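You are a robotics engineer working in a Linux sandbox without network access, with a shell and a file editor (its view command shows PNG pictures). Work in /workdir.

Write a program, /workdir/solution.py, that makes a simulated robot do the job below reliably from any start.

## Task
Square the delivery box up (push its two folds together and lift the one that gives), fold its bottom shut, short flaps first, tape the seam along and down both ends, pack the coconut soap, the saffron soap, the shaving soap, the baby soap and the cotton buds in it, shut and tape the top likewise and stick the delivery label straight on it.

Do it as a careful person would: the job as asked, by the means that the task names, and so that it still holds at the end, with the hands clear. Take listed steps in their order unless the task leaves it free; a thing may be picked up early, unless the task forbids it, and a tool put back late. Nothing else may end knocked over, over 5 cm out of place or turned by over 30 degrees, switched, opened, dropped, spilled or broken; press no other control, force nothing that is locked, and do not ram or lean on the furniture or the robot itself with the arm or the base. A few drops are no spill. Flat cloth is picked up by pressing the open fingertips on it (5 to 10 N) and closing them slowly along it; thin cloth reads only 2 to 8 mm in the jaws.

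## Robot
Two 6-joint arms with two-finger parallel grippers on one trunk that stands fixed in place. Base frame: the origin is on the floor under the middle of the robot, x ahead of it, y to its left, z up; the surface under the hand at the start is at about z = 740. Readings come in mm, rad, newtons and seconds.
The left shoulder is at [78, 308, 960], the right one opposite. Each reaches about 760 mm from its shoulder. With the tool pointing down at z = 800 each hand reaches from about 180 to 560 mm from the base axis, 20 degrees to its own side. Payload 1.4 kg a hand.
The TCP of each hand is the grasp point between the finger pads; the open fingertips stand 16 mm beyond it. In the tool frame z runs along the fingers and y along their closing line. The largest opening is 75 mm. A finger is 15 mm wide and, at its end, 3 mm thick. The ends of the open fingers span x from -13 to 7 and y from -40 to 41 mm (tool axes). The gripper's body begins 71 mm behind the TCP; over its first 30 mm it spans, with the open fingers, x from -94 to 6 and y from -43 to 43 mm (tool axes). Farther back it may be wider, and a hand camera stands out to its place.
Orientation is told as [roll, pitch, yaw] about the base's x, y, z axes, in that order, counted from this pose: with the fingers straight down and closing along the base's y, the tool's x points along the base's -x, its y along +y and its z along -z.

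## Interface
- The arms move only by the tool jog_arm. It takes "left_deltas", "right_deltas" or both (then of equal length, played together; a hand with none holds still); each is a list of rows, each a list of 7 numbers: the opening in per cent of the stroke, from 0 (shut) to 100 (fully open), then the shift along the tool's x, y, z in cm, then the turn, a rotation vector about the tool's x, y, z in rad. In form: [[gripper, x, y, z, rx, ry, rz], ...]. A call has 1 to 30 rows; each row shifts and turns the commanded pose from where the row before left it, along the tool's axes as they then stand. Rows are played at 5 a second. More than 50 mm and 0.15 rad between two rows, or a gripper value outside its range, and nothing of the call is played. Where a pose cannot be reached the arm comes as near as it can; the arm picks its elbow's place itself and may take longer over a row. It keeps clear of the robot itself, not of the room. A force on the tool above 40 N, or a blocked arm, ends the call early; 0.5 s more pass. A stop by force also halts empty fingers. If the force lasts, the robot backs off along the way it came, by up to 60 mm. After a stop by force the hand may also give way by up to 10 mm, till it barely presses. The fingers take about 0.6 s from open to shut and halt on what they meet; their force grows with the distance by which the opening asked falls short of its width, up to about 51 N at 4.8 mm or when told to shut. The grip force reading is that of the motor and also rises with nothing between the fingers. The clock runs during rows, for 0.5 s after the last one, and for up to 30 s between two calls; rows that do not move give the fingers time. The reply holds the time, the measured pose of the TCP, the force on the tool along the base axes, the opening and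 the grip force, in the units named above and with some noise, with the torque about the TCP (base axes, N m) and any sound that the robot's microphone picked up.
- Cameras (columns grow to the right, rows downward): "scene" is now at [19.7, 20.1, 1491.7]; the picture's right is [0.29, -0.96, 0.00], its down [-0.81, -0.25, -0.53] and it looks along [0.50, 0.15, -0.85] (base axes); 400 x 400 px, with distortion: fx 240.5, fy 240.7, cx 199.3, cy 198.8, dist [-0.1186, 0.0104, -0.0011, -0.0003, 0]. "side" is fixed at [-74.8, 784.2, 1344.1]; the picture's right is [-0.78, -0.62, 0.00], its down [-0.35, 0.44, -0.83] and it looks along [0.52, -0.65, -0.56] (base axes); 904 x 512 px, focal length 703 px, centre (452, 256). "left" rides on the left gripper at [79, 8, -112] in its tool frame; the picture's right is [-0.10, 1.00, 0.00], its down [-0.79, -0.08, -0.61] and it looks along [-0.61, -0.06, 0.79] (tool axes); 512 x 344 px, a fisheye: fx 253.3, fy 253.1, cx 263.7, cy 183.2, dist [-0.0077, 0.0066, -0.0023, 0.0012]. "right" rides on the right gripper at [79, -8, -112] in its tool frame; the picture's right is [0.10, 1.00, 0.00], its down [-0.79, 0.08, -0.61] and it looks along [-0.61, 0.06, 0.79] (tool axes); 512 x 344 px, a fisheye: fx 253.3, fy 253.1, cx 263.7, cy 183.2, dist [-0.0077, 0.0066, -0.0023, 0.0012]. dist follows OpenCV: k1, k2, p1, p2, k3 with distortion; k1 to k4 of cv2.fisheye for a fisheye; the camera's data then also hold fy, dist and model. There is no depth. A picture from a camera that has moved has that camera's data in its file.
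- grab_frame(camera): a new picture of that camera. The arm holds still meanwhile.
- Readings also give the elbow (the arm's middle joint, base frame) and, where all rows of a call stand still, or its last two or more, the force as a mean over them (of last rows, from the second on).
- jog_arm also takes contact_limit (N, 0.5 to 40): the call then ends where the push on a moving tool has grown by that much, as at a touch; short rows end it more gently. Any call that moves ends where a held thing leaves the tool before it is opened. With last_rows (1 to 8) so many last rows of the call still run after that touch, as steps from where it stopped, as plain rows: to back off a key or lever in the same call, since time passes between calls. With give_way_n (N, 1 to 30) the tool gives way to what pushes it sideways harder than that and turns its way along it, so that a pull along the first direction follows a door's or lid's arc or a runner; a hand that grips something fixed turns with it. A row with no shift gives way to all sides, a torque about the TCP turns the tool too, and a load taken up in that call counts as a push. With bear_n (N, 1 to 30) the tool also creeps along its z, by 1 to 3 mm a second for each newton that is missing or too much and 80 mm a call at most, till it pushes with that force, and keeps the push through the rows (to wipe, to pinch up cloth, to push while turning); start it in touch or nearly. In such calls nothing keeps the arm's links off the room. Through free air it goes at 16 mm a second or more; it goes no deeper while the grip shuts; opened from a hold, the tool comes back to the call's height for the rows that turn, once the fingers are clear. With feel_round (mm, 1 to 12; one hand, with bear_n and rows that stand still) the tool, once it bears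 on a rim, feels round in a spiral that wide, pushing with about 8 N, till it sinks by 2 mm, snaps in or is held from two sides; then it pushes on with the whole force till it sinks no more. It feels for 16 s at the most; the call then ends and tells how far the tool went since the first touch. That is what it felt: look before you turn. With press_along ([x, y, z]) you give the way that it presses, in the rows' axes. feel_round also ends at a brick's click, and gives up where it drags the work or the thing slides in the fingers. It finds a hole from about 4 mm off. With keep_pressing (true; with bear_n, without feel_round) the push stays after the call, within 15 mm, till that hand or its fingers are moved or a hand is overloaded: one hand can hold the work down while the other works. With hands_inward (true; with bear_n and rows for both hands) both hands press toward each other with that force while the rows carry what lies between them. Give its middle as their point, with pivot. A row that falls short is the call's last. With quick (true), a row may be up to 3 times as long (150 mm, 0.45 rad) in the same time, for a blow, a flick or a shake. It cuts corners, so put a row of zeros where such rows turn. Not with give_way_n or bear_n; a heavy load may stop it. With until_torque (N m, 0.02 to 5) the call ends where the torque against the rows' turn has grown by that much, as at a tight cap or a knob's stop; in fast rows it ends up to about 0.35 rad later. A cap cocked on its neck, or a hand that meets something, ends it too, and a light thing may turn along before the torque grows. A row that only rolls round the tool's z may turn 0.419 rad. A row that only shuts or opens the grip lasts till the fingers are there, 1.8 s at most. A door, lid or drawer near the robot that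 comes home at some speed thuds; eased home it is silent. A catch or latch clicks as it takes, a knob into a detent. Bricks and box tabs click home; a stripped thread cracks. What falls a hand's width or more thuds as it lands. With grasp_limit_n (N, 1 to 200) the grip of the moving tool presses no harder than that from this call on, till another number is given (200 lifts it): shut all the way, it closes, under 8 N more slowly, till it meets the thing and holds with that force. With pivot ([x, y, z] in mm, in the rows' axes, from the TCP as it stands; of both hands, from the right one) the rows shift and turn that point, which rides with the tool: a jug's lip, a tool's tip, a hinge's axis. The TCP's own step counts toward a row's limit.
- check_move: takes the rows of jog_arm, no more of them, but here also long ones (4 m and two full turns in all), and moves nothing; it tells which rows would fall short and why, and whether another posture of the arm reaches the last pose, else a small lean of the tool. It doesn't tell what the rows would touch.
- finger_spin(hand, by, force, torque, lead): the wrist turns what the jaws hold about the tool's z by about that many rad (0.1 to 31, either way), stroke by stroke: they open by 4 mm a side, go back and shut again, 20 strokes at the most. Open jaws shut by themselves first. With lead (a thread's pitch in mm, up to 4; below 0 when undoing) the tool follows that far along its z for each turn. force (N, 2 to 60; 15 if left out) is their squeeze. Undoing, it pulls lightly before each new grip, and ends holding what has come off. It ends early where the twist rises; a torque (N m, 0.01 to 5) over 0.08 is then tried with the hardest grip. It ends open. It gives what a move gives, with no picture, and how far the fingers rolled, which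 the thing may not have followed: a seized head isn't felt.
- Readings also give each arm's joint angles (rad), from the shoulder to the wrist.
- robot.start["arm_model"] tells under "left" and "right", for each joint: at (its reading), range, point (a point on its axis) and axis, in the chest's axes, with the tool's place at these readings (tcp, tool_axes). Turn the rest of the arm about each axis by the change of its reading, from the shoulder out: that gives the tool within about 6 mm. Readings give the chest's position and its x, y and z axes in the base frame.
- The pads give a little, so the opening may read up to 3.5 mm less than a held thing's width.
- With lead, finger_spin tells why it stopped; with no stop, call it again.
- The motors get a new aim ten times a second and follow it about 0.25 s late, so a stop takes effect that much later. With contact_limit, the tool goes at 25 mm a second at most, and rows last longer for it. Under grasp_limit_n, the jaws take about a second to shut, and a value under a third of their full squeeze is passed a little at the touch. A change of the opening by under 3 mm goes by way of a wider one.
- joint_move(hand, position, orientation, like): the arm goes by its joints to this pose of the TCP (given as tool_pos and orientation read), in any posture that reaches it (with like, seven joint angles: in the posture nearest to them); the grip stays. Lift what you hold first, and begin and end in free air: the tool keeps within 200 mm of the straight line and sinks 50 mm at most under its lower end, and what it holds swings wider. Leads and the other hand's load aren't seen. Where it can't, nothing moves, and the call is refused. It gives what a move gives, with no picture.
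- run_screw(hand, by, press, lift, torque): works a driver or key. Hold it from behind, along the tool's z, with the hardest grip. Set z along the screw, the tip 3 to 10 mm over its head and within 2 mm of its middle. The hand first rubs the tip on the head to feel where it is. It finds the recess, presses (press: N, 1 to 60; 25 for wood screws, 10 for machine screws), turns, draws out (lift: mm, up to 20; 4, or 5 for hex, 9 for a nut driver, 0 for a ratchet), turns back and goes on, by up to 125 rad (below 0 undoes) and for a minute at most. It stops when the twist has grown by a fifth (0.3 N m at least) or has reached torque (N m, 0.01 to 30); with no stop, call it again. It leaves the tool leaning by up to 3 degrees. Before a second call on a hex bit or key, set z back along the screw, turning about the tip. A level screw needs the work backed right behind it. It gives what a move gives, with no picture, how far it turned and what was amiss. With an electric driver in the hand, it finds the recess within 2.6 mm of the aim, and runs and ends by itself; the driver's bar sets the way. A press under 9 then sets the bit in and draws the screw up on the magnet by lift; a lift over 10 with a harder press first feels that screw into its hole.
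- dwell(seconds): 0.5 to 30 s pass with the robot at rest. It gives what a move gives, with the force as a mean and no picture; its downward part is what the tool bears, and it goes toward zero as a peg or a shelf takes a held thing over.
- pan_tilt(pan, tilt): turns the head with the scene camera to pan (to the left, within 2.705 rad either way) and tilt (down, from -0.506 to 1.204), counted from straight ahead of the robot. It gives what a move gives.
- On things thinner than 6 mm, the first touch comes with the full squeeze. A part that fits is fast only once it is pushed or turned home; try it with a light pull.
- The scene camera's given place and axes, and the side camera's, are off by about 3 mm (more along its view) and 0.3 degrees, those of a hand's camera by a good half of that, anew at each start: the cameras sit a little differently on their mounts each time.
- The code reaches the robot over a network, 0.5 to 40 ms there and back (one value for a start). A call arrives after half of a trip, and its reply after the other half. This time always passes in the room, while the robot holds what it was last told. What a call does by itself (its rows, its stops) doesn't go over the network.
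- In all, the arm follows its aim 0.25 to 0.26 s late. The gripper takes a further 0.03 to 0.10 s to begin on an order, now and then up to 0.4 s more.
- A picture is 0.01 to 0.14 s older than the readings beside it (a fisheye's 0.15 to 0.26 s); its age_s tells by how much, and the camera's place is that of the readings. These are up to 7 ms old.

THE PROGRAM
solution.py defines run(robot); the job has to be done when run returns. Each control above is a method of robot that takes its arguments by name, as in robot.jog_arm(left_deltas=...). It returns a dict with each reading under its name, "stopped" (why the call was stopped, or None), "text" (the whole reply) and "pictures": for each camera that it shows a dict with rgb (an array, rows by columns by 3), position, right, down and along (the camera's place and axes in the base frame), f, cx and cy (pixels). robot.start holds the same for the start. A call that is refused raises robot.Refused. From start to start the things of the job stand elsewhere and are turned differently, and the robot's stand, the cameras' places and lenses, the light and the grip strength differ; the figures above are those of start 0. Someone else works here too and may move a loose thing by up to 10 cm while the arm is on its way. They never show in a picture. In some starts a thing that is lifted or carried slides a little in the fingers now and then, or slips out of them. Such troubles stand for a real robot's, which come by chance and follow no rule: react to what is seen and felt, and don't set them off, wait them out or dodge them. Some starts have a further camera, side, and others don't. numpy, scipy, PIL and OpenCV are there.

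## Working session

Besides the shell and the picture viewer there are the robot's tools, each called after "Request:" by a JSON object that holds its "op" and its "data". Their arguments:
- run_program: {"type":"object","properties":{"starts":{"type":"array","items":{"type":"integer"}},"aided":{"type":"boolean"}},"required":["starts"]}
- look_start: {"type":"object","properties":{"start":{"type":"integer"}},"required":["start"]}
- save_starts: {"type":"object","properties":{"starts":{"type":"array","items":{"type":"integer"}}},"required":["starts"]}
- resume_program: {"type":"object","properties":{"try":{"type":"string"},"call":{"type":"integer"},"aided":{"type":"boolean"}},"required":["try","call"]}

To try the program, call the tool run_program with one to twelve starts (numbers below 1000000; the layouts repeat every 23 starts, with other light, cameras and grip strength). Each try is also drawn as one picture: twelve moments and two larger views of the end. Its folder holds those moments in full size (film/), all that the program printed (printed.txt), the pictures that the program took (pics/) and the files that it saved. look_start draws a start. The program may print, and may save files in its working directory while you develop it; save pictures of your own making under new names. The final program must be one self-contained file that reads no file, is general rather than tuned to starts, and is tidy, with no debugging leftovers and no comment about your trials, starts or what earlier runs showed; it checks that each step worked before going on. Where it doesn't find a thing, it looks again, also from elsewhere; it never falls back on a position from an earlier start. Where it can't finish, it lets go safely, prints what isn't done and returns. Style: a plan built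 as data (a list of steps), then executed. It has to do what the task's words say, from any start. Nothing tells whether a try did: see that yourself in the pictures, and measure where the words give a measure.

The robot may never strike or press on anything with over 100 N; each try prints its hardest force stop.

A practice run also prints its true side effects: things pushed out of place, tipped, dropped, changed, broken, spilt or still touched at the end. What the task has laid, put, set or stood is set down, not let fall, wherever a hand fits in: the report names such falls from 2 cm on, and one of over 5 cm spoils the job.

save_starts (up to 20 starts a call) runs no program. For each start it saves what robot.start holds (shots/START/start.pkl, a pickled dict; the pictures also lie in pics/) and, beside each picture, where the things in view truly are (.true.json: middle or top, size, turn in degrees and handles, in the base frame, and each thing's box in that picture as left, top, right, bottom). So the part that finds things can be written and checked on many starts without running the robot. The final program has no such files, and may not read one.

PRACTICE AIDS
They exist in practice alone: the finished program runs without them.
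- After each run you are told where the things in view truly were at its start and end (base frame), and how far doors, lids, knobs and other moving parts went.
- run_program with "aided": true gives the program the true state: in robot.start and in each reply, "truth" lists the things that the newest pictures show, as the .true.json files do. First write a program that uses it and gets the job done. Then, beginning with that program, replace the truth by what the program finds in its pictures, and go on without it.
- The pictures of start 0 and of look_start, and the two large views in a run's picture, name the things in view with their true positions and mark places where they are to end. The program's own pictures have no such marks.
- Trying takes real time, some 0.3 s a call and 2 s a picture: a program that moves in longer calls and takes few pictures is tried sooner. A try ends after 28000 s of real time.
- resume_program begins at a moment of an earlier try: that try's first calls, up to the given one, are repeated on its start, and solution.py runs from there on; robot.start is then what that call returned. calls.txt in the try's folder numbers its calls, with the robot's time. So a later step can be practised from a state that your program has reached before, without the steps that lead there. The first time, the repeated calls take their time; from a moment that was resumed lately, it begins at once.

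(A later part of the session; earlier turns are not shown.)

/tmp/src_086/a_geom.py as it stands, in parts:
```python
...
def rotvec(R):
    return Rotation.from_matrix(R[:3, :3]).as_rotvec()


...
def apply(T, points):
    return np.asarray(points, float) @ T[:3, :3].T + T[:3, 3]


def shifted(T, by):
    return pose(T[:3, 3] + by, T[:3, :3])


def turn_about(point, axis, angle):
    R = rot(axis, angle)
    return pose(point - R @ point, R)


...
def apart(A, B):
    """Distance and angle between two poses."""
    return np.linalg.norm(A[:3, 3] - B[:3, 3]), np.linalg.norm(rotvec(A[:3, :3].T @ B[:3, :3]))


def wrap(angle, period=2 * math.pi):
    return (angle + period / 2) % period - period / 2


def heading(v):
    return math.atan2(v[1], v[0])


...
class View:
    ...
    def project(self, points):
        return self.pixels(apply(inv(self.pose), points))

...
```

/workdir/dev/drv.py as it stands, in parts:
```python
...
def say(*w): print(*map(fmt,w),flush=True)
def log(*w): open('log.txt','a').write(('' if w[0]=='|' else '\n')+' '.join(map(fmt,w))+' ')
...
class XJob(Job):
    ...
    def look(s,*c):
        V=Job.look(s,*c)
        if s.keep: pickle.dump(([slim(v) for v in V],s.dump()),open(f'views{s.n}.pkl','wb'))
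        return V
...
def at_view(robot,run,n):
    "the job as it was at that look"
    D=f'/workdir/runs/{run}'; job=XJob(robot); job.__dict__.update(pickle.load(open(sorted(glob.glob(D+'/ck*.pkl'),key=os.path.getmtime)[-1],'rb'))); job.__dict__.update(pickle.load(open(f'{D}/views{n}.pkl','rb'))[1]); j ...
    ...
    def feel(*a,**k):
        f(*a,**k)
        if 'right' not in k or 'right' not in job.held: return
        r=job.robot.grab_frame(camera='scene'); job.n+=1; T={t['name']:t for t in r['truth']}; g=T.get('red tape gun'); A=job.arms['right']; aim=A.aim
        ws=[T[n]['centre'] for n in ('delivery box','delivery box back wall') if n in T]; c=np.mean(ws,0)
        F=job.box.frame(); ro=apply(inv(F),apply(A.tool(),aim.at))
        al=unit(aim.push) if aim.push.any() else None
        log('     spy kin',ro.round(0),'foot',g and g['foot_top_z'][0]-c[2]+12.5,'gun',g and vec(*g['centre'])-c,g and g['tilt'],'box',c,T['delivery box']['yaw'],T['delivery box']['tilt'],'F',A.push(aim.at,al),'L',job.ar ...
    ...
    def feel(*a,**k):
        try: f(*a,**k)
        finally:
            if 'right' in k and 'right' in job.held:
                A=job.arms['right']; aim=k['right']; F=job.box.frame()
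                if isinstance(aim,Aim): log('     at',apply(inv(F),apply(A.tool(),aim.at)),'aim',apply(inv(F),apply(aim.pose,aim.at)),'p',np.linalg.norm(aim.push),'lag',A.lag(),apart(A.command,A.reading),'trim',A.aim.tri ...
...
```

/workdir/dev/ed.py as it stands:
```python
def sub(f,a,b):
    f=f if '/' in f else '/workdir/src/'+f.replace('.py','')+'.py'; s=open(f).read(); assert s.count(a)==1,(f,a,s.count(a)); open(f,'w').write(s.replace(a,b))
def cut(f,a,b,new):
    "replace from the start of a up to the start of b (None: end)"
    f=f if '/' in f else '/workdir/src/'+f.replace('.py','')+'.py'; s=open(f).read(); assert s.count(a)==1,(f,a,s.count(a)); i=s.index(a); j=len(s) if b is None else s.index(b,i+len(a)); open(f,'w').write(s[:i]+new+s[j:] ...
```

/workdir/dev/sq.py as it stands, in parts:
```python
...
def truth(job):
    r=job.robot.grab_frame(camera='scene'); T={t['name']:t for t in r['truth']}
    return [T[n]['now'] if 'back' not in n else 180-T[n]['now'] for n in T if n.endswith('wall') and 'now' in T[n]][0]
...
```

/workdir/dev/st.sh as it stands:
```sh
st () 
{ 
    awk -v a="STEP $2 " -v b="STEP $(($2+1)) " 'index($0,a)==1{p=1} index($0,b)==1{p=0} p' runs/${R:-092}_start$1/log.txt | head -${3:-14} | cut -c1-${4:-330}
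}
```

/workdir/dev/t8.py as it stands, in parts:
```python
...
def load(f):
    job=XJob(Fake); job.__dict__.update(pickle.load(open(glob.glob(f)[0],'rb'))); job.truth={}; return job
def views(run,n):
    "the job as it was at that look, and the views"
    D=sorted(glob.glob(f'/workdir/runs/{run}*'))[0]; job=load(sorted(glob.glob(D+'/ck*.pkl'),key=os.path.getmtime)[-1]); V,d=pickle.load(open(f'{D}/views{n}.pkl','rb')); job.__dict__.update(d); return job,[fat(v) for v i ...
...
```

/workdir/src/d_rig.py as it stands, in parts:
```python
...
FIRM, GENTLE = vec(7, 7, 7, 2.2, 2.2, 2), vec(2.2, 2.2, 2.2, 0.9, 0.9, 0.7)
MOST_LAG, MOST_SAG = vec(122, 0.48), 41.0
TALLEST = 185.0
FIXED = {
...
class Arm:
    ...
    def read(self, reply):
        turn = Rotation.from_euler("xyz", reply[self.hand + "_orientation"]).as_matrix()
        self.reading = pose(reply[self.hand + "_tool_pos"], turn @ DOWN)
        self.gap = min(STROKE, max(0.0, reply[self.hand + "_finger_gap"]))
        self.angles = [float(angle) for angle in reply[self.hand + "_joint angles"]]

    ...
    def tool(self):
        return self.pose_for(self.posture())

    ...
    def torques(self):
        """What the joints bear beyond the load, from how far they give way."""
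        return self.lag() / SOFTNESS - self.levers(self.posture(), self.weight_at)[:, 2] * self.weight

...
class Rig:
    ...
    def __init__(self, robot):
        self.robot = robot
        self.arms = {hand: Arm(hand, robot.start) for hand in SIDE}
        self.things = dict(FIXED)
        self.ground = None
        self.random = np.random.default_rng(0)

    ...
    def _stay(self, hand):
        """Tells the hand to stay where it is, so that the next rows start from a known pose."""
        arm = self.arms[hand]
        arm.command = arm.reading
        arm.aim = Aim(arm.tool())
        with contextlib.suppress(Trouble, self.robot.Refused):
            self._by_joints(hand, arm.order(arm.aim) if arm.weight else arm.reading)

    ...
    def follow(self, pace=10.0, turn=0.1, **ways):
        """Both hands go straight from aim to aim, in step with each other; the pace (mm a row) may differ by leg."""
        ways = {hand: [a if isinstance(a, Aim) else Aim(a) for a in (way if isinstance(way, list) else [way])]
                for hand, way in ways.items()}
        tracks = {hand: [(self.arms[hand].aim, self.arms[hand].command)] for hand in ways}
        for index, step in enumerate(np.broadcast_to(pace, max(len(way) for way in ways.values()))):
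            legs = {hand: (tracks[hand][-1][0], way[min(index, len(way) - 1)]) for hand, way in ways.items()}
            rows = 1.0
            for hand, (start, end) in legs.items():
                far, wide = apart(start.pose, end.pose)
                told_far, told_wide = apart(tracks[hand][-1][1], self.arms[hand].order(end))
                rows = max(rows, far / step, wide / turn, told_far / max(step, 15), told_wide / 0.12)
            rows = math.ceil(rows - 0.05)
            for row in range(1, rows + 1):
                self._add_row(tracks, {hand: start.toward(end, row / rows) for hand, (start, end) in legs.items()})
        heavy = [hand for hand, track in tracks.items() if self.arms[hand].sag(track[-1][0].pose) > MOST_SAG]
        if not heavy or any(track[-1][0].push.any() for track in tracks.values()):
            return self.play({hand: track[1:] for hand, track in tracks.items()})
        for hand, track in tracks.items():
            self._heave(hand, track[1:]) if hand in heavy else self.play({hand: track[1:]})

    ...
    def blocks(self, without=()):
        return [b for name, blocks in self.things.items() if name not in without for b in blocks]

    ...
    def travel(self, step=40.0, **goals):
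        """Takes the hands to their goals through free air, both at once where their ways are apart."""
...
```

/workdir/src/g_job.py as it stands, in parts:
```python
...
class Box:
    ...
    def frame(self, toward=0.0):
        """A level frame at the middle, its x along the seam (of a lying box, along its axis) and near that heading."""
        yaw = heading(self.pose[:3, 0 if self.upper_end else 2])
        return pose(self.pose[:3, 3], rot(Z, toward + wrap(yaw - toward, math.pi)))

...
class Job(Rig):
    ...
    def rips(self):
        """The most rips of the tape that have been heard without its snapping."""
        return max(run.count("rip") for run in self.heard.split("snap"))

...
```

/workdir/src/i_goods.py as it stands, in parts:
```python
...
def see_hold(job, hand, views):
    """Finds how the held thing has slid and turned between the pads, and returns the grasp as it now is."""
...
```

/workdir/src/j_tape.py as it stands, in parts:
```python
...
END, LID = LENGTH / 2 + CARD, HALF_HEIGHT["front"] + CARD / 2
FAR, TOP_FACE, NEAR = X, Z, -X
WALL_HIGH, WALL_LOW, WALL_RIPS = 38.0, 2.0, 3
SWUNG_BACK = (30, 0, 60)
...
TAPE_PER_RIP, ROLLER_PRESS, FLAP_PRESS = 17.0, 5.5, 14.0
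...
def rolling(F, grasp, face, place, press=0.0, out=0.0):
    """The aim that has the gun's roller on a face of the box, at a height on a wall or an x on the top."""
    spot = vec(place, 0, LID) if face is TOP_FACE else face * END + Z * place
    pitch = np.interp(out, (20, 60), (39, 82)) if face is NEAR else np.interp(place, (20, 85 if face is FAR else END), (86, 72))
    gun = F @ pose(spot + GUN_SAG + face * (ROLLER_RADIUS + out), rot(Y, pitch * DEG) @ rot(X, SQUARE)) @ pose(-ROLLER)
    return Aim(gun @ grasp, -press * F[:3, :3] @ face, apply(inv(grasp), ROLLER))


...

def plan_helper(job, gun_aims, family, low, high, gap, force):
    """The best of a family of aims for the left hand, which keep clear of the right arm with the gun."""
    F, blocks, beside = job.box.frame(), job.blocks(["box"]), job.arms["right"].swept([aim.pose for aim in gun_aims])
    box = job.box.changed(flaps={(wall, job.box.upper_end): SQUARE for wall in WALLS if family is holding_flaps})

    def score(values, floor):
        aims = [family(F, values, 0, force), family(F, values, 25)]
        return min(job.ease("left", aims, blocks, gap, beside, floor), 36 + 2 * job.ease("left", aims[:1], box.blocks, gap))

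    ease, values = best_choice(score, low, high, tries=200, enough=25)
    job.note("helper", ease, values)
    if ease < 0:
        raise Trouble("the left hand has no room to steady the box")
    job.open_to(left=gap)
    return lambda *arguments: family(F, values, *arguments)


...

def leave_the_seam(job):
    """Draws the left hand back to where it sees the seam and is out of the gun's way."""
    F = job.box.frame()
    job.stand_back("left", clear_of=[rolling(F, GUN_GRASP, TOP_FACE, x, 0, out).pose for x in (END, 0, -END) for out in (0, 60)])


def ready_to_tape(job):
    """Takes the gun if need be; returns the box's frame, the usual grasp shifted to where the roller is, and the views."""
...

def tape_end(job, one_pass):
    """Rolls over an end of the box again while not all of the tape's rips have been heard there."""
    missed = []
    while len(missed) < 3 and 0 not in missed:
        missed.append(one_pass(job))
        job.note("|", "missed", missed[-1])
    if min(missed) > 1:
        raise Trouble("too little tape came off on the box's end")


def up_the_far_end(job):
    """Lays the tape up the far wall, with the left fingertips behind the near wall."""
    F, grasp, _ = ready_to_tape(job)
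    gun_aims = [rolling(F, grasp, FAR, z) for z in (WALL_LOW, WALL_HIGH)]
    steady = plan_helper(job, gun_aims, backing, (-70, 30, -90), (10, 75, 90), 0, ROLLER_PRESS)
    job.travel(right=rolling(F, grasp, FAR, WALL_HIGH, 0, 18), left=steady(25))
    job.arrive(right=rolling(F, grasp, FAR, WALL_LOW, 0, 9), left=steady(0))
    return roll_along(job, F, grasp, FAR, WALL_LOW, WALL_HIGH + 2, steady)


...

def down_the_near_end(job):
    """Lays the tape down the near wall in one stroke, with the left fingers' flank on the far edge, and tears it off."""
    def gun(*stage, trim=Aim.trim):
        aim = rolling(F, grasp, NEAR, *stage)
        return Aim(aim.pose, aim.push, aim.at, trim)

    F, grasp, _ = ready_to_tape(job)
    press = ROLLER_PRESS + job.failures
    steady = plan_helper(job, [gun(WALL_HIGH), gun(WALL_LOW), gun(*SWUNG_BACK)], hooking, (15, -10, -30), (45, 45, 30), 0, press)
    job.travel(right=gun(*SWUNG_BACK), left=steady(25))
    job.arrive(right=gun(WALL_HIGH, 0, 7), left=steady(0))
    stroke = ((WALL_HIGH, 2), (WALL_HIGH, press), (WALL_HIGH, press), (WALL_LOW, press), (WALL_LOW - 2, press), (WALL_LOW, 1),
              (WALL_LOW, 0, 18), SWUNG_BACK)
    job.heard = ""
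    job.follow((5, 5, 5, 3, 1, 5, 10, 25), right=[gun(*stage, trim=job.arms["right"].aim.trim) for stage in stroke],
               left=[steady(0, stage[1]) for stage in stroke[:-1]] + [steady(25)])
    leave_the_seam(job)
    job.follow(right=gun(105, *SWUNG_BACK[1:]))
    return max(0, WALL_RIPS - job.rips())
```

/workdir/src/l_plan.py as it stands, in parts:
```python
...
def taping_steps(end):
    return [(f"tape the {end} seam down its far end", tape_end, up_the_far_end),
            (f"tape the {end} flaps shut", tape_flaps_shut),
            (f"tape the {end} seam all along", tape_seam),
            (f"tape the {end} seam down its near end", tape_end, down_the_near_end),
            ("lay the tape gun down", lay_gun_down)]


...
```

```bash
cd /workdir && cat > /tmp/e.py <<'EOF'
from ed import *
sub('d_rig','MOST_LAG, MOST_SAG = vec(122, 0.48), 41.0\n','MOST_LAG = vec(122, 0.48)\nUSUAL_SAG, SAFE_SAG = 41.0, 25.0\n')
sub('d_rig','> MOST_SAG]','> self.most_sag]')
sub('d_rig','        self.ground = None\n','        self.ground, self.most_sag = None, USUAL_SAG\n')
sub('d_rig','''        arm.aim = Aim(arm.tool())
        with contextlib''','''        arm.aim = Aim(arm.tool())
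        self.most_sag = SAFE_SAG if arm.weight else self.most_sag
        with contextlib''')
EOF
dev/py /tmp/e.py; cat > solution.py <<'EOF'
import sys; sys.path.insert(0,'/workdir/dev')
sys.modules.pop('drv',None)
from drv import *
def run(robot):
    job=at_view(robot,'092_start9',420); job.__dict__.pop('rips',0); job.heard=''; A=job.arms['right']; L=job.arms['left']; job.most_sag=25
    F,grasp,_=ready_to_tape(job)
    job.travel(right=rolling(F,grasp,TOP_FACE,0,0,30)); i=0; ims=[]
    for roll in (0,-4,4,-8):
      o=[]
      for y in (0,7,12,17,-7,-12,-17):
        i+=1
        def aim(p,out=0):
            a=rolling(F,grasp,TOP_FACE,(-56,-22,13,48)[i%4],p,out); c=apply(a.pose,a.at)
            return Aim(shifted(turn_about(c,X,roll*DEG)@a.pose,y*F[:3,1]),a.push,a.at)
        job.follow(right=aim(0,12)); job.heard=''
        for p in (2.5,5.5):
            job.feel(right=aim(p))
            if job.rips(): break
        o.append('%.0f:%s'%(apply(inv(F)@A.tool()@inv(grasp),ROLLER)[1],p if job.rips() else '-'))
        if y==0:
            V=job.look('left','scene'); g=job.truth['red tape gun']; b=job.truth['delivery box']; say('truth',g['centre'],g['yaw'],g['tilt'],b['centre'],b['yaw'],'est',apply(A.tool()@inv(grasp),(0,0,29)))
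            v=V[0]; P=apply(A.tool()@inv(grasp),[ROLLER-Z*25,ROLLER,ROLLER+Z*25])-GUN_SAG; c=v.project(P[1]).astype(int); im=cv2.resize(v.rgb[c[1]-35:c[1]+35,c[0]-35:c[0]+35],None,fx=4,fy=4,interpolation=cv2.INTER_CUBIC)
            v=V[1]; c=v.project(P[1]).astype(int); im=cv2.resize(v.rgb[c[1]-20:c[1]+20,c[0]-20:c[0]+20],None,fx=7,fy=7,interpolation=cv2.INTER_CUBIC)
            for q in v.project(P): cv2.circle(im,tuple(((q-c+20.5)*7).astype(int).tolist()),2,(0,255,0),-1)
            ims.append(im); cv2.imwrite('/workdir/view/a.jpg',np.hstack(ims)[...,::-1])
        job.follow(right=[aim(0),aim(0,14)])
      say(roll,*o)
EOF
```

```text
(no output)
```

Request:
{"op": "resume_program", "data": {"try": "092_start9", "call": 420, "aided": true}}

```text
start 9: the program ran to its end; ended at 887 s after 130 calls; force stops 0; side effects: order gun is still touched; picture: runs/101_start9/film.png
truly, at the start (base frame, mm): delivery box middle [312.0, 64.0, 742.0], turned -78.0 degrees; coconut soap middle [274.0, 240.0, 766.0], turned -108.0 degrees; delivery box inside top [268.0, 54.0, 813.0], turned -78.0 degrees; saffron soap middle [363.0, 229.0, 766.0], turned 80.0 degrees; shaving soap middle [527.0, 27.0, 760.0], turned 174.0 degrees; baby soap middle [465.0, 234.0, 764.0], turned 142.0 degrees; cotton buds middle [535.0, 114.0, 762.0], turned 97.0 degrees; delivery label middle [312.0, -307.0, 815.0], turned -114.0 degrees; delivery box back bottom flap middle [257.0, -91.0, 751.0], turned to 0.0 degrees (shut 90.0, open 0.0); delivery box back wall middle [342.0, -73.0, 751.0], turned to 178.0 degrees (shut 90.0, open 0.0); delivery box right bottom flap middle [267.0, -120.0, 744.0], turned to -0.0 degrees (shut 90.0, open 0.0); delivery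 box right wall middle [348.0, -103.0, 744.0], turned to 2.0 degrees (shut 90.0, open 0.0); delivery box front bottom flap middle [227.0, 45.0, 742.0], turned to 0.0 degrees (shut 90.0, open 0.0); delivery box left bottom flap middle [225.0, 75.0, 748.0], turned to 0.0 degrees (shut 90.0, open 0.0); delivery box back top flap middle [426.0, -55.0, 751.0], turned to 0.0 degrees (shut 90.0, open 0.0); delivery box left wall middle [305.0, 93.0, 748.0], turned to 2.0 degrees (shut 90.0, open 0.0)
truly, at the end (base frame, mm): delivery box middle [422.0, -8.0, 861.0], turned -3.0 degrees; coconut soap middle [259.0, 266.0, 766.0], turned 85.0 degrees; delivery box inside top [425.0, 63.0, 906.0], turned -3.0 degrees; saffron soap middle [552.0, 238.0, 766.0], turned 88.0 degrees; shaving soap middle [553.0, 151.0, 760.0], turned 94.0 degrees; baby soap middle [478.0, 251.0, 764.0], turned 128.0 degrees; cotton buds middle [350.0, 293.0, 762.0], turned 5.0 degrees; delivery label middle [312.0, -307.0, 815.0], turned -114.0 degrees; red tape gun middle [411.0, 62.0, 1079.0], turned -59.0 degrees; delivery box back bottom flap middle [433.0, 99.0, 912.0], turned to 90.2 degrees (shut 90.0, open 0.0); delivery box left bottom flap middle [362.0, 65.0, 908.0], turned to 89.9 degrees (shut 90.0, open 0.0); delivery box back wall middle [435.0, 135.0, 861.0], turned to 92.7 degrees (shut 90.0, open 0.0); delivery box left wall middle [327.0, 68.0, 861.0], turned to 87.3 degrees (shut 90.0, open 0.0); delivery box front bottom flap middle [424.0, 27.0, 912.0], turned to 90.2 degrees (shut 90.0, open 0.0); delivery box right bottom flap middle [495.0, 62.0, 908.0], turned to 89.9 degrees (shut 90.0, open 0.0); display hook middle [302.0, 342.0, 751.0], turned -87.0 degrees
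truly, parts that move: delivery box back bottom flap turns from 90 (shut) to 0 (open) degrees: 0 at the start, 0 to 90.3 on the way, 90.2 at the end; delivery box back wall turns from 90 (shut) to 0 (open) degrees: 178 at the start, 92.7 to 178 on the way, 92.7 at the end; delivery box right bottom flap turns from 90 (shut) to 0 (open) degrees: -0 at the start, -0 to 90 on the way, 89.9 at the end; delivery box right wall turns from 90 (shut) to 0 (open) degrees: 2 at the start, 2 to 87.3 on the way, 87.3 at the end; delivery box front bottom flap turns from 90 (shut) to 0 (open) degrees: 0 at the start, 0 to 90.3 on the way, 90.2 at the end; delivery box left bottom flap turns from 90 (shut) to 0 (open) degrees: 0 at the start, 0 to 90 on the way, 89.9 at the end; delivery box back top flap turns from 90 (shut) to 0 (open) degrees: 0 at the start, 0 to 0 on the way, 0 at the end; delivery box left wall turns from 90 (shut) to 0 (open) degrees: 2 at the start, 2 to 87.3 on the way, 87.3 at the end
truth (445 58 1069) 53 93 (422 -8.0 861) -3.0 est [447 57 1068]
0 -4:2.5 3:2.5 10:- 14:- -11:2.5 -16:2.5 -19:2.5
truth (412 70 1070) -22 89 (422 -8.0 861) -3.0 est [414 68 1068]
-4 -4:2.5 2:2.5 6:2.5 16:- -10:2.5 -17:2.5 -18:5.5
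truth (502 49 1073) 45 98 (422 -8.0 861) -3.0 est [504 46 1071]
4 -1:2.5 3:5.5 9:- 17:- -12:2.5 -18:2.5 -20:2.5
truth (482 76 1070) -61 85 (422 -8.0 861) -3.0 est [484 75 1069]
-8 -3:5.5 6:2.5 12:- 15:- -11:2.5 -10:2.5 -16:2.5
```

View /workdir/view/a.jpg

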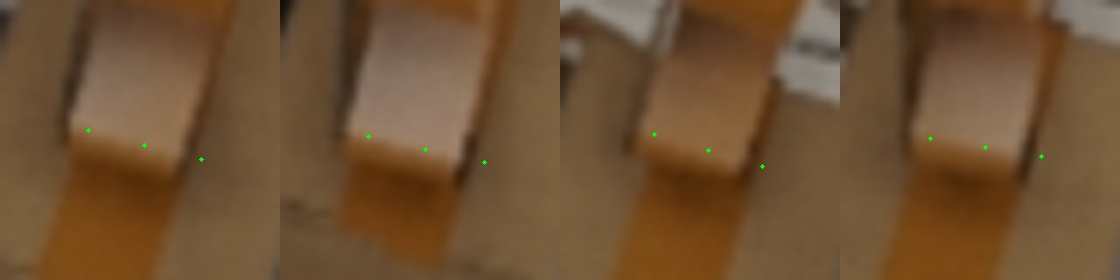

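```bash
cd /workdir; grep -n -A34 "^def see_hold" src/i_goods.py; cat > /tmp/e.py <<'EOF'
from t8 import *
drv.log=lambda *w:None
from scipy.optimize import least_squares
for s in (9,5,2,3,4,7,10,13,16,18):
    ns=sorted(int(f.split('views')[-1][:-4]) for f in glob.glob(f'runs/092_start{s}/views*.pkl')); o=[]
    txt=open(f'runs/092_start{s}/log.txt').read()
    for n in [n for n in ns if f' {n} hold gun' in txt][:9]:
        job,V=views(f'092_start{s}',n); g=job.truth.get('red tape gun')
        if not g: continue
        job.note=lambda *w:None; gr=see_hold(job,'right',V); G=job.arms['right'].tool()@inv(gr)
        def f(w):
            R=Rotation.from_rotvec(w*DEG).as_matrix()@G[:3,:3]; h=np.hypot(*R[:2,0])
            return np.r_[wrap(heading(R[:,0])/DEG-g['yaw'],360)*h/0.3,(math.acos(R[2,2])/DEG-g['tilt'])/0.3,w/(4,1,4)]
        w=least_squares(f,np.zeros(3)).x; R=Rotation.from_rotvec(w*DEG).as_matrix()@G[:3,:3]
        c=vec(*g['centre'])+job.off; e=c+R@(ROLLER-29*Z)-apply(G,ROLLER)
        o.append('%d:%s/%s'%(-math.asin(G[2,0])/DEG,','.join('%.0f'%x for x in e),','.join('%.0f'%x for x in w[::2])))
    print(s,*o)
EOF
dev/py /tmp/e.py
```

```text
347:def see_hold(job, hand, views):
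348-    """Finds how the held thing has slid and turned between the pads, and returns the grasp as it now is."""
349-    name, grasp = job.held[hand]
350-    kind, tool = job.kinds[name], job.arms[hand].tool()
351-    seats = [view.pose for view in views]
352-
353-    def slid(values):
354-        return pose(values[:3], rot(values[3:6], 1)) @ inv(grasp)
355-
356-    def shape(values):
357-        return placed(tool @ slid(values), kind.seen)
358-
359-    def cameras(values):
360-        return [T if view.camera == hand else shifted(T, values[6:]) for view, T in zip(views, seats)]
361-
362-    seeds = [vec(x, 0, z, 0, turn * DEG, 0) for turn in range(-21, 22, 7) for x in (-14, -7, 0, 7, 14)
363-             for z in (-7, 0, 7, 14, 21)]
364-    start = max(seeds, key=lambda seed: contrast(views, shape(seed), kind.colour)[0] - np.abs(seed) @ HOLD_DOUBT)
365-    values, share = settle(views, shape, np.r_[start, 0, 0, 0], vec(3, 0.5, 3, 0.02, 0.08, 0.02, 1, 1, 1), kind.colour,
366-                           (), (12, 6, 3), cameras)
367-    job.note("hold", name, share, values[:3], values[3:6] / DEG, values[6:])
368-    if share > 0.4:
369-        job.held[hand] = name, inv(slid(values))
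370-    return job.held[hand][1]
371-
372-
373-def see_hanging(job, hand, views):
374-    """Shifts the planned grasp so that the held packet's foot comes down where it should, however it has slid."""
375-    name, grasp = job.held[hand]
376-    hanging = corners(placed(grasp @ inv(see_hold(job, hand, views)), job.kinds[name].solid))
377-    job.held[hand] = name, shifted(grasp, -vec(*hanging.mean(0)[:2], hanging[:, 2].min()))
378-    return job.held[hand][1]
9 78:-1,2,1/1,-0 80:-2,6,0/2,1 83:-1,3,1/1,1 78:-0,8,2/3,-0 79:-0,8,3/3,-0 79:-1,16,2/5,1 78:-1,15,1/5,1
5 79:-1,-1,-3/0,-1 81:-1,6,-4/2,-1 84:-2,7,-2/2,-1 51:-1,5,-2/2,1 51:-1,5,-2/2,1 78:-2,-4,-4/-1,2 78:-1,-2,-5/-0,-2 80:-2,1,-5/-0,-1 83:-2,4,-2/1,2
2 79:-2,1,-4/0,-2 81:-1,1,-5/0,-1 83:-0,9,-1/2,-0 50:-1,-4,-5/-1,-1 50:-1,-4,-5/-0,-1 79:-2,-3,-5/-1,-1 80:-2,-0,-6/-0,-3 84:-2,-1,-4/-1,-2 51:0,-4,-5/-0,-3
3 76:-3,0,-4/1,-3 78:-3,2,-4/1,-2 80:-3,-2,-2/-0,-2 48:-0,-1,-2/1,0 48:-1,-1,-3/1,-0 77:-2,1,-3/1,-4 79:-1,-0,-4/0,-2 81:-3,2,-3/1,-3 51:-3,4,0/2,-1
4 78:-0,1,-1/-0,-1 80:-0,3,-3/1,-0 83:1,2,-2/0,-1 50:1,3,-1/1,-0 51:1,3,0/1,-1 78:-1,1,-3/0,-1 80:-1,0,-3/0,1 82:-1,-1,-2/-0,0 50:-0,3,-1/0,0
7 78:-1,-1,-2/0,3 80:-1,4,-3/1,1 82:-3,3,-2/2,1 50:-1,1,-2/1,2 50:-1,1,-2/1,2 79:1,3,-3/0,2 80:-2,5,-3/1,-0 82:-3,2,-2/1,3 48:-1,0,-1/1,1
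10 77:-0,-2,-2/-1,-2 79:-1,3,-2/1,-1 82:-1,2,-1/0,-1 49:-1,-3,-2/-1,0 49:0,-4,-2/-1,-0 77:-1,-4,-3/-1,2 79:-0,-2,-3/-1,1 83:-1,-4,-2/-1,2 50:2,-4,-2/-1,0
13 76:-0,2,-2/0,-3 78:-1,4,-4/1,-1 81:-1,5,-2/1,-4 50:1,-3,-3/0,-0 50:1,-1,-3/1,-2 78:1,2,-1/0,0 80:1,6,-2/2,-2 85:1,4,-1/1,-3 51:2,-1,-3/2,-2
16 77:-2,2,-2/1,-2 78:-2,3,-3/1,-2 81:-2,-1,-2/0,-1 50:0,-3,-2/-1,0 50:0,-3,-2/-1,0 78:-1,1,-1/1,-0 80:-2,4,-3/1,-2 84:-3,3,-2/1,-2 52:0,-1,-3/0,-1
18 78:-0,-1,-1/-0,0 79:-2,2,-2/1,-2 81:-1,-0,-1/0,-1 49:1,-4,-1/-0,1 55:0,-5,-1/-0,-0 62:0,-3,-0/-0,0 77:1,-1,-1/0,-1 77:1,0,-1/0,-1 74:-0,-1,-3/0,-1
```

```bash
cd /workdir && cat > /tmp/e.py <<'EOF'
from t8 import *
import i_goods,inspect
drv.log=lambda *w:None
from scipy.optimize import least_squares
src=inspect.getsource(see_hold).replace('share > 0.4','True').replace('return job.held[hand][1]','return job.held[hand][1],share')
def variant(a='',b=''):
    ns=dict(vars(i_goods)); exec(src.replace(a,b) if a else src,ns); return ns['see_hold']
VAR={'all':(variant(),lambda V:V),'right':(variant(),lambda V:V[2:]),'sc+r':(variant(),lambda V:V[::2]),'tight':(variant('vec(3, 0.5, 3,','vec(3, 0.5, 1,'),lambda V:V)}
E={k:[] for k in VAR}; S={k:[] for k in VAR}
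for s in (9,5,2,3,4,7,10,13,16,18):
    ns=sorted(int(f.split('views')[-1][:-4]) for f in glob.glob(f'runs/092_start{s}/views*.pkl')); o=[]
    txt=open(f'runs/092_start{s}/log.txt').read()
    for n in [n for n in ns if f' {n} hold gun' in txt][:9]:
        job,V=views(f'092_start{s}',n); g=job.truth.get('red tape gun'); h0=job.held['right']
        if not g: continue
        for k,(fn,sel) in VAR.items():
            job.held['right']=h0; job.note=lambda *w:None; gr,sh=fn(job,'right',sel(V)); G=job.arms['right'].tool()@inv(gr)
            def f(w):
                R=Rotation.from_rotvec(w*DEG).as_matrix()@G[:3,:3]; h=np.hypot(*R[:2,0])
                return np.r_[wrap(heading(R[:,0])/DEG-g['yaw'],360)*h/0.3,(math.acos(R[2,2])/DEG-g['tilt'])/0.3,w/(4,1,4)]
            w=least_squares(f,np.zeros(3)).x; R=Rotation.from_rotvec(w*DEG).as_matrix()@G[:3,:3]
            c=vec(*g['centre'])+job.off; e=c+R@(ROLLER-29*Z)-apply(G,ROLLER); E[k].append(np.r_[e,w[2],-G[2,0]]); S[k].append(sh)
        o.append('%.0f/%.0f(%.0f)'%(E['all'][-1][1],E['right'][-1][1],rotvec(inv(GUN_GRASP)@gr)[1]/DEG))
    print(s,*o)
for k in E:
    e=np.array(E[k]); st=e[:,4]>0.9; say(k,'steep',e[st,:4].mean(0),e[st,:4].std(0),'low',e[~st,:4].mean(0),e[~st,:4].std(0),'share',np.percentile(S[k],(0,10,50)))
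EOF
dev/py /tmp/e.py
```

```text
Still running in the background as job /tmp/bash_jobs.1000/565fe7ae4a4d (pid 15938).
```

```bash
cd /workdir && cat /tmp/bash_jobs.1000/565fe7ae4a4d/stdout; cat dev/py; top -bn1 | head -12
```

```text
#!/bin/bash
export PYTHONPATH=/workdir/dev:$PYTHONPATH OMP_NUM_THREADS=1 OPENBLAS_NUM_THREADS=1
exec python3 "$@"
top - 05:58:42 up 15:54,  0 users,  load average: 1.01, 0.96, 0.65
Tasks: 83 total, 2 running, 81 sleep, 0 d-sleep, 0 stopped, 0 zombie
%Cpu(s): 50.0 us,  2.3 sy,  0.0 ni, 43.2 id,  0.0 wa,  0.0 hi,  0.0 si,  4.5 st 
MiB Mem :   3984.7 total,   3282.8 free,    449.0 used,    503.7 buff/cache     
MiB Swap:      0.0 total,      0.0 free,      0.0 used.   3535.7 avail Mem 

  PID USER      PR  NI    VIRT    RES    SHR S  %CPU  %MEM     TIME+ COMMAND
15941 agent     20   0  441220 127932  54752 R 100.0   3.1   9:29.35 python3.13
13811 root      20   0       0      0      0 I   4.8   0.0   1:00.94 kdamond.0
15960 agent     20   0    8484   5580   3320 R   4.8   0.1   0:00.01 top
    1 root      10 -10   68188  15292   9976 S   0.0   0.4   4:16.03 process_a+
    2 root      20   0       0      0      0 S   0.0   0.0   0:00.03 kthreadd
```

```bash
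cd /workdir && . dev/st.sh; st 15 1; st 15 3 16 250; for s in 4 5 2 9; do st $s 3 | grep squeeze;  st $s 1 | grep squaring; done; cat /tmp/bash_jobs.1000/565fe7ae4a4d/stdout
```

```text
STEP 1 call 64 t 132: choose where to work 
   64 station taping 13 [425 107 0.09] 
   64 station folding 15 [400 79 90] 
   64 station packing 13 [422 103 73] 
   64 station laying 14 [410 86 -0.16] 
   64 station squaring -1.3 [419 195 2.4] 
   cpu 9.1 
STEP 3 call 126 t 245: square the box up 
   132 box 0.99 [-10 4 -5 2] | err [0 -1 0] c=2 
   142 box 0.97 [3 0 1 2] | err [0 1 0] c=2 
   148 squeeze 0.00 ([-0.38 -2.3 0.32] [0.87 -2.1 -0.66]) 
  ! 149 jog_arm stopped in row 6 (right hand): the arm was blocked (hand on something outside); the commanded pose is now the measured one [-0.08 0.01 0.02 0.12 -0.33 -0.09] [0.09 -0.02 -0.04 -0.22 0.28 0.09] 
   151 TROUBLE stopped in row 6 (right hand): the arm was blocked (hand on something outside); the commanded pose is now the measured one square_box:135 square_up:98 follow:214 play:188 
   159 box 0.97 [1 -1 0 2] | err [0 1 0] c=2 
   164 box 0.96 [0 -1 0 2] | err [0 0 0] c=2 
   170 squeeze 0.00 ([0.64 -3.0 -0.11] [0.88 -2.7 0.80]) 
  ! 171 jog_arm stopped in row 6 (right hand): the arm was blocked (hand on something outside); the commanded pose is now the measured one [-0.07 0.01 0.02 0.12 -0.32 -0.09] [0.09 -0.02 -0.04 -0.23 0.28 0.10] 
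   173 TROUBLE stopped in row 6 (right hand): the arm was blocked (hand on something outside); the commanded pose is now the measured one square_box:135 square_up:98 follow:214 play:188 
   181 box 0.96 [1 -1 0 2] | err [0 1 0] c=2 
   186 box 0.95 [0 -1 0 2] | err [0 0 0] c=2 
   191 squeeze 0.00 ([3.2 -0.40 0.00] [-0.67 -0.42 -1.4]) 
  ! 192 jog_arm stopped in row 6 (right hand): the arm was blocked (hand on something outside); the commanded pose is now the measured one [-0.08 0.01 0.02 0.12 -0.32 -0.09] [0.08 -0.02 -0.04 -0.22 0.27 0.09] 
   194 TROUBLE stopped in row 6 (right hand): the arm was blocked (hand on something outside); the commanded pose is now the measured one square_box:135 square_up:98 follow:214 play:188 
   110 squeeze 0.00 ([1.9 0.03 -0.62] [0.24 0.06 0.08]) | 10 0.45 | 20 2.4 | 30 3.7 | 30 -8.0 | 45 2.1 | 60 -2.9 | 75 -1.7 | 90 -4.9 | 105 -7.0 | 120 -0.79 
   62 station squaring 8.2 [360 200 8.5] 
   168 squeeze 0.00 ([2.2 -5.1 -0.30] [1.1 -2.2 1.0]) | 10 -2.6 | 20 -1.4 | 30 0.06 | 45 -0.82 | 60 -3.0 | 75 -6.9 | 90 -10.0 | 105 -8.7 | 120 -3.2 
   65 station squaring 13 [346 104 0.43] 
   164 squeeze 0.00 ([0.90 -2.7 0.97] [0.25 0.05 0.47]) | 10 -3.6 | 20 -2.1 | 30 1.2 | 45 1.4 | 60 -2.3 | 75 -3.9 | 90 -6.4 | 105 -7.3 | 120 -4.1 
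   65 station squaring 7.9 [351 62 0.00] 
   220 squeeze 0.00 ([1.7 -1.1 1.4] [-0.80 3.5 -1.5]) | 10 -6.8 | 20 -6.3 | 30 -2.6 | 45 -1.9 | 60 -5.9 | 75 -5.1 | 90 -4.3 | 105 -5.0 | 120 -0.95 
   63 station squaring 7.6 [340 13 8.5] 
9 2/-8(-1) 6/-8(-2) 3/-1(-1) 8/-9(2) 8/-8(2) 11/-16(3) -3/-17(4)
5 -1/-26(-0) 2/-7(1) 7/-7(-0) -5/0(2) -5/0(2) -4/-24(1) -2/-9(3) 0/-14(2) 4/-12(-0)
2 1/-11(1) 6/-14(-1) 9/-14(-1) -4/-3(3) -4/-4(2) -3/-11(1) -0/-16(1) -1/-13(1) -4/-2(2)
3 0/5(-4) 2/1(-4) -2/-3(-4) -1/-4(-4) -1/1(-4) 1/6(-3) -0/-1(-3) 2/-23(-3) 4/8(-3)
4 1/-11(0) 3/-16(-1) 2/-18(0) 3/1(0) 3/-1(0) 1/-9(2) 0/-11(1) -1/-14(2) 3/-6(2)
7 -1/6(0) 4/11(-0) 7/-16(0) -5/2(4) -4/2(3) -3/-19(1) 5/-4(-0) -3/-15(2) 5/-38(1)
10 -2/-6(-3) 3/-10(-3) 2/-17(-2) -3/-3(-1) -4/-4(-1) -4/-3(2) -2/-12(2) -4/-13(2) -3/-14(6)
13 2/-1(-4) 4/-21(-5) 5/-18(-3) -3/-4(-2) -1/-1(-2) 2/-9(-1) 6/-15(-1) 4/1(-1) -1/-36(-0)
16 2/-13(-4) 3/3(-5) -1/-13(-4) -3/-3(-4) -3/-3(-4) 1/-7(-4) 4/3(-3) 3/-7(-2) -1/3(3)
18 -1/-18(-5) 2/-18(-4) -0/-2(-4) -4/-1(-4) -5/-5(-3) -3/-4(-3) -1/-1(-4) 0/1(-4) -1/1(-11)
all steep [-1.2 1.6 -2.2 -0.67] [1.0 3.4 1.8 1.6] low [0.05 -1.9 -2.3 -0.42] [1.0 2.9 1.6 0.83] share [0.29 0.34 0.52]
right steep [-1.0 -9.2 -4.8 -1.1] [1.0 8.1 2.3 1.7] low [0.61 -4.7 -3.5 -0.31] [2.0 10 2.2 2.7] share [0.41 0.55 0.67]
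sc+r steep [-1.2 1.3 -2.4 -0.73] [0.98 3.7 1.6 1.6] low [0.17 -2.0 -2.5 -0.42] [0.84 2.7 1.4 0.81] share [0.30 0.39 0.61]
tight steep [-1.2 2.2 -2.2 -0.65] [1.2 4.1 1.9 1.6] low [0.15 -2.8 -2.4 -0.69] [1.1 3.2 1.5 1.1] share [0.25 0.33 0.50]
```

```bash
cd /workdir && cat > /tmp/e.py <<'EOF'
from t8 import *
for s in (9,5,2,3,4,7,10,13,16,18):
    ns=sorted(int(f.split('views')[-1][:-4]) for f in glob.glob(f'runs/092_start{s}/views*.pkl')); o=[];m=[]
    txt=open(f'runs/092_start{s}/log.txt').read()
    for n in [n for n in ns if f' {n} hold gun' in txt][:3 if s==9 else 10]:
        d=pickle.load(open(f'runs/092_start{s}/views{n}.pkl','rb'))[1]; A=d['arms']['right']; o.append(A.torques()); m.append(A.lag()/SOFTNESS-A.torques())
    say(s,'res',np.mean(o,0),'sd',np.std(o,0),'model',np.mean(m,0))
EOF
dev/py /tmp/e.py
```

```text
9 res [0.22 0.27 -1.4 0.08 -0.01 -0.01] sd [0.17 0.47 0.32 0.09 0.02 0.02] model [0.00 -2.2 -1.7 -0.73 0.00 -0.14]
5 res [0.21 -0.51 -0.19 -0.12 0.01 0.04] sd [0.20 0.82 1.1 0.09 0.03 0.06] model [0.00 -2.1 -1.8 -0.81 0.01 -0.21]
2 res [0.10 -1.6 1.0 -0.15 -0.00 0.04] sd [0.31 0.76 0.91 0.13 0.06 0.04] model [0.00 -2.0 -1.8 -0.85 0.01 -0.22]
3 res [-0.93 -0.68 -0.74 -0.07 0.13 0.10] sd [0.63 1.1 0.66 0.11 0.06 0.07] model [0.00 -2.2 -1.8 -0.85 0.01 -0.23]
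4 res [0.37 -1.4 1.0 -0.17 -0.03 0.03] sd [0.32 0.79 0.96 0.10 0.04 0.03] model [0.00 -2.1 -1.8 -0.84 0.00 -0.23]
7 res [0.58 -0.13 -1.1 -0.05 -0.05 0.06] sd [0.20 0.81 1.0 0.12 0.05 0.06] model [0.00 -2.0 -1.8 -0.84 0.00 -0.23]
10 res [0.21 0.33 -1.7 -0.04 0.00 0.06] sd [0.24 0.71 0.75 0.12 0.02 0.06] model [0.00 -2.0 -1.8 -0.84 0.01 -0.23]
13 res [-0.70 -0.95 -1.4 0.18 0.12 0.02] sd [0.49 0.99 0.88 0.16 0.06 0.06] model [0.00 -2.1 -1.8 -0.83 0.01 -0.23]
16 res [-0.41 -0.85 0.36 -0.18 0.07 0.07] sd [0.34 0.66 0.68 0.07 0.03 0.04] model [0.00 -2.1 -1.8 -0.82 0.01 -0.22]
18 res [-0.54 0.25 -2.2 0.07 0.10 0.03] sd [0.34 0.98 0.92 0.12 0.05 0.04] model [0.00 -2.2 -1.7 -0.77 0.00 -0.20]
```

```bash
cd /workdir && cat > /tmp/e.py <<'EOF'
from ed import *
sub('i_goods','    if share > 0.4:\n        job.held','    if share > (0.25 if name == "gun" else 0.4):\n        job.held')
cut('j_tape','    stroke = ((WALL_HIGH, 2)','    leave_the_seam(job)\n    job.follow(right=gun','''    end = WALL_LOW - 8
    stroke = ((WALL_HIGH, 2), (WALL_HIGH, press), (end, press), (end, press), (end, 1), (WALL_LOW, 0, 18), SWUNG_BACK)
    job.heard = ""
    job.follow((5, 5, 4, 4, 5, 12, 30), right=[gun(*stage, trim=job.arms["right"].aim.trim) for stage in stroke],
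               left=[steady(0, stage[1]) for stage in stroke[:-1]] + [steady(25)])
''')
open('solution.py','w').write('''import sys; sys.path.insert(0,'/workdir/dev')
sys.modules.pop('drv',None)
from drv import *
def run(robot):
    job=at_view(robot,'092_start9',420); job.__dict__.pop('rips',0); job.heard=''; A=job.arms['right']; L=job.arms['left']; job.most_sag=25
    p=job.play
    def play(t,**o): p(t,**o); len(t)>1 and say('rows',max(map(len,t.values())),apart(A.command,A.reading),A.sag(A.aim.pose))
    job.play=play; job.most_sag=41
    for _ in range(5): say('missed',down_the_near_end(job),job.heard)
    ready_to_tape(job); print(''.join(l for l in open('log.txt') if 'helper' not in l))
''')
EOF
dev/py /tmp/e.py
```

```text
(no output)
```

Request:
{"op": "resume_program", "data": {"try": "092_start9", "call": 420}}

```text
start 9: the program ran to its end; ended at 936 s after 91 calls; force stops 0; side effects: order gun is still touched; picture: runs/102_start9/film.png
truly, at the start (base frame, mm): delivery box middle [312.0, 64.0, 742.0], turned -78.0 degrees; coconut soap middle [274.0, 240.0, 766.0], turned -108.0 degrees; delivery box inside top [268.0, 54.0, 813.0], turned -78.0 degrees; saffron soap middle [363.0, 229.0, 766.0], turned 80.0 degrees; shaving soap middle [527.0, 27.0, 760.0], turned 174.0 degrees; baby soap middle [465.0, 234.0, 764.0], turned 142.0 degrees; cotton buds middle [535.0, 114.0, 762.0], turned 97.0 degrees; delivery label middle [312.0, -307.0, 815.0], turned -114.0 degrees; delivery box back bottom flap middle [257.0, -91.0, 751.0], turned to 0.0 degrees (shut 90.0, open 0.0); delivery box back wall middle [342.0, -73.0, 751.0], turned to 178.0 degrees (shut 90.0, open 0.0); delivery box right bottom flap middle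 [267.0, -120.0, 744.0], turned to -0.0 degrees (shut 90.0, open 0.0); delivery box right wall middle [348.0, -103.0, 744.0], turned to 2.0 degrees (shut 90.0, open 0.0); delivery box front bottom flap middle [227.0, 45.0, 742.0], turned to 0.0 degrees (shut 90.0, open 0.0); delivery box left bottom flap middle [225.0, 75.0, 748.0], turned to 0.0 degrees (shut 90.0, open 0.0); delivery box back top flap middle [426.0, -55.0, 751.0], turned to 0.0 degrees (shut 90.0, open 0.0); delivery box left wall middle [305.0, 93.0, 748.0], turned to 2.0 degrees (shut 90.0, open 0.0)
truly, at the end (base frame, mm): delivery box middle [420.0, -26.0, 861.0], turned 9.0 degrees; coconut soap middle [259.0, 266.0, 766.0], turned 85.0 degrees; delivery box inside top [409.0, 45.0, 906.0], turned 9.0 degrees; saffron soap middle [552.0, 238.0, 766.0], turned 88.0 degrees; shaving soap middle [553.0, 151.0, 760.0], turned 94.0 degrees; baby soap middle [478.0, 251.0, 764.0], turned 128.0 degrees; cotton buds middle [350.0, 293.0, 762.0], turned 5.0 degrees; delivery label middle [312.0, -307.0, 815.0], turned -114.0 degrees; red tape gun middle [270.0, 18.0, 1108.0], turned 33.0 degrees; delivery box back bottom flap middle [409.0, 82.0, 912.0], turned to 90.1 degrees (shut 90.0, open 0.0); delivery box back wall middle [404.0, 117.0, 861.0], turned to 92.7 degrees (shut 90.0, open 0.0); delivery box left bottom flap middle [347.0, 34.0, 908.0], turned to 89.8 degrees (shut 90.0, open 0.0); delivery box left wall middle [311.0, 30.0, 861.0], turned to 87.3 degrees (shut 90.0, open 0.0); delivery box right bottom flap middle [477.0, 57.0, 908.0], turned to 89.8 degrees (shut 90.0, open 0.0); delivery box front bottom flap middle [415.0, 9.0, 912.0], turned to 90.1 degrees (shut 90.0, open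 0.0); delivery box back top flap middle [404.0, 117.0, 775.0], turned to 0.1 degrees (shut 90.0, open 0.0)
truly, parts that move: delivery box back bottom flap turns from 90 (shut) to 0 (open) degrees: 0 at the start, 0 to 90.3 on the way, 90.1 at the end; delivery box back wall turns from 90 (shut) to 0 (open) degrees: 178 at the start, 92.7 to 178 on the way, 92.7 at the end; delivery box right bottom flap turns from 90 (shut) to 0 (open) degrees: -0 at the start, -0 to 90 on the way, 89.8 at the end; delivery box right wall turns from 90 (shut) to 0 (open) degrees: 2 at the start, 2 to 87.3 on the way, 87.3 at the end; delivery box front bottom flap turns from 90 (shut) to 0 (open) degrees: 0 at the start, 0 to 90.3 on the way, 90.1 at the end; delivery box left bottom flap turns from 90 (shut) to 0 (open) degrees: 0 at the start, 0 to 90 on the way, 89.8 at the end; delivery box back top flap turns from 90 (shut) to 0 (open) degrees: 0 at the start, 0 to 1 on the way, 0.1 at the end; delivery box left wall turns from 90 (shut) to 0 (open) degrees: 2 at the start, 2 to 87.3 on the way, 87.3 at the end
rows 31 (40 0.14) 38
missed 2 heard: rip
rows 31 (38 0.14) 36
missed 1 heard: rip, ripheard: snap
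rows 16 (33 0.14) 34
rows 31 (38 0.14) 34
missed 1 heard: rip, ripheard: snap
rows 16 (31 0.14) 32
rows 31 (35 0.14) 32
missed 1 heard: rip, ripheard: snap
rows 17 (27 0.13) 28
rows 31 (31 0.13) 28
missed 1 heard: rip, ripheard: snap

   424 box 0.87 [0 0 0 88] 
   424 hold gun 0.42 [0.32 -0.18 -0.50] [-0.02 0.06 0.02] [0.32 0.97 0.59] 
   442 box 0.83 [-4 -3 2 88] 
   442 hold gun 0.49 [2.8 0.12 1.6] [0.20 -2.8 -0.14] [-0.05 -0.16 -0.14] 
   460 box 0.86 [-3 -2 2 88] 
   460 hold gun 0.43 [0.73 0.35 0.51] [0.29 0.64 0.07] [0.19 -0.07 0.16] 
   477 box 0.89 [-4 -3 2 88] 
   477 hold gun 0.40 [-1.0 0.06 1.6] [0.41 -0.85 -0.12] [0.26 0.16 0.26] 
   494 box 0.84 [-2 -7 4 88] 
   494 hold gun 0.52 [0.99 0.01 -1.2] [-0.01 1.0 0.03] [-0.05 -0.08 -0.08] 
   511 box 0.86 [-3 -3 2 88] 
   511 hold gun 0.51 [3.8 0.18 -0.43] [0.09 0.21 0.12] [0.30 0.05 0.25]
```

```bash
cd /workdir && cat > /tmp/e.py <<'EOF'
from ed import *
sub('j_tape','def plan_helper(job, gun_aims,','def plan_helper(job, F, gun_aims,')
sub('j_tape','    F, blocks, beside = job.box.frame(), job.blocks(["box"]), job','    blocks, beside = job.blocks(["box"]), job')
s=open('src/j_tape.py').read().replace('= plan_helper(job, ','= plan_helper(job, F, '); open('src/j_tape.py','w').write(s)
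sub('j_tape','''def tape_end(job, one_pass):''','''def tape_end(job, face):''')
sub('j_tape','''        missed.append(one_pass(job))
''','''        F, grasp, _ = ready_to_tape(job)
        skew = wrap(heading(job.box.parts["right"][0][:3, 0]) - heading(F[:3, 0]), SQUARE)
        one_pass = up_the_far_end if face is FAR else down_the_near_end
        missed.append(one_pass(job, turn_about(apply(F, face * END), Z, skew) @ F, grasp))
''')
sub('j_tape','''def up_the_far_end(job):
    """Lays the tape up the far wall, with the left fingertips behind the near wall."""
    F, grasp, _ = ready_to_tape(job)
''','''def up_the_far_end(job, F, grasp):
    """Lays the tape up the far wall, with the left fingertips behind the near wall."""
''')
sub('j_tape','def down_the_near_end(job):','def down_the_near_end(job, F, grasp):')
sub('j_tape','''    F, grasp, _ = ready_to_tape(job)
    press = ROLLER_PRESS + job.failures
    steady = plan_helper(job, F, [gun(WALL_HIGH), gun(WALL_LOW), gun(*SWUNG_BACK)], hooking, (15, -10, -30), (45, 45, 30), 0, press)
''','''    press, end = ROLLER_PRESS + job.failures, WALL_LOW - 5
    steady = plan_helper(job, F, [gun(WALL_HIGH), gun(end), gun(*SWUNG_BACK)], hooking, (15, -10, -30), (45, 45, 30), 0, press)
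''')
sub('j_tape','    end = WALL_LOW - 8\n','')
sub('l_plan','tape_end, up_the_far_end)','tape_end, FAR)'); sub('l_plan','tape_end, down_the_near_end)','tape_end, NEAR)')
s=open('solution.py').read().replace("for _ in range(5): say('missed',down_the_near_end(job),job.heard)","for f in (NEAR,NEAR,NEAR,FAR,FAR): tape_end(job,f)").replace("if 'helper' not in l","").replace("job.play=play; ","")
open('solution.py','w').write(s)
EOF
dev/py /tmp/e.py
```

```text
(no output)
```

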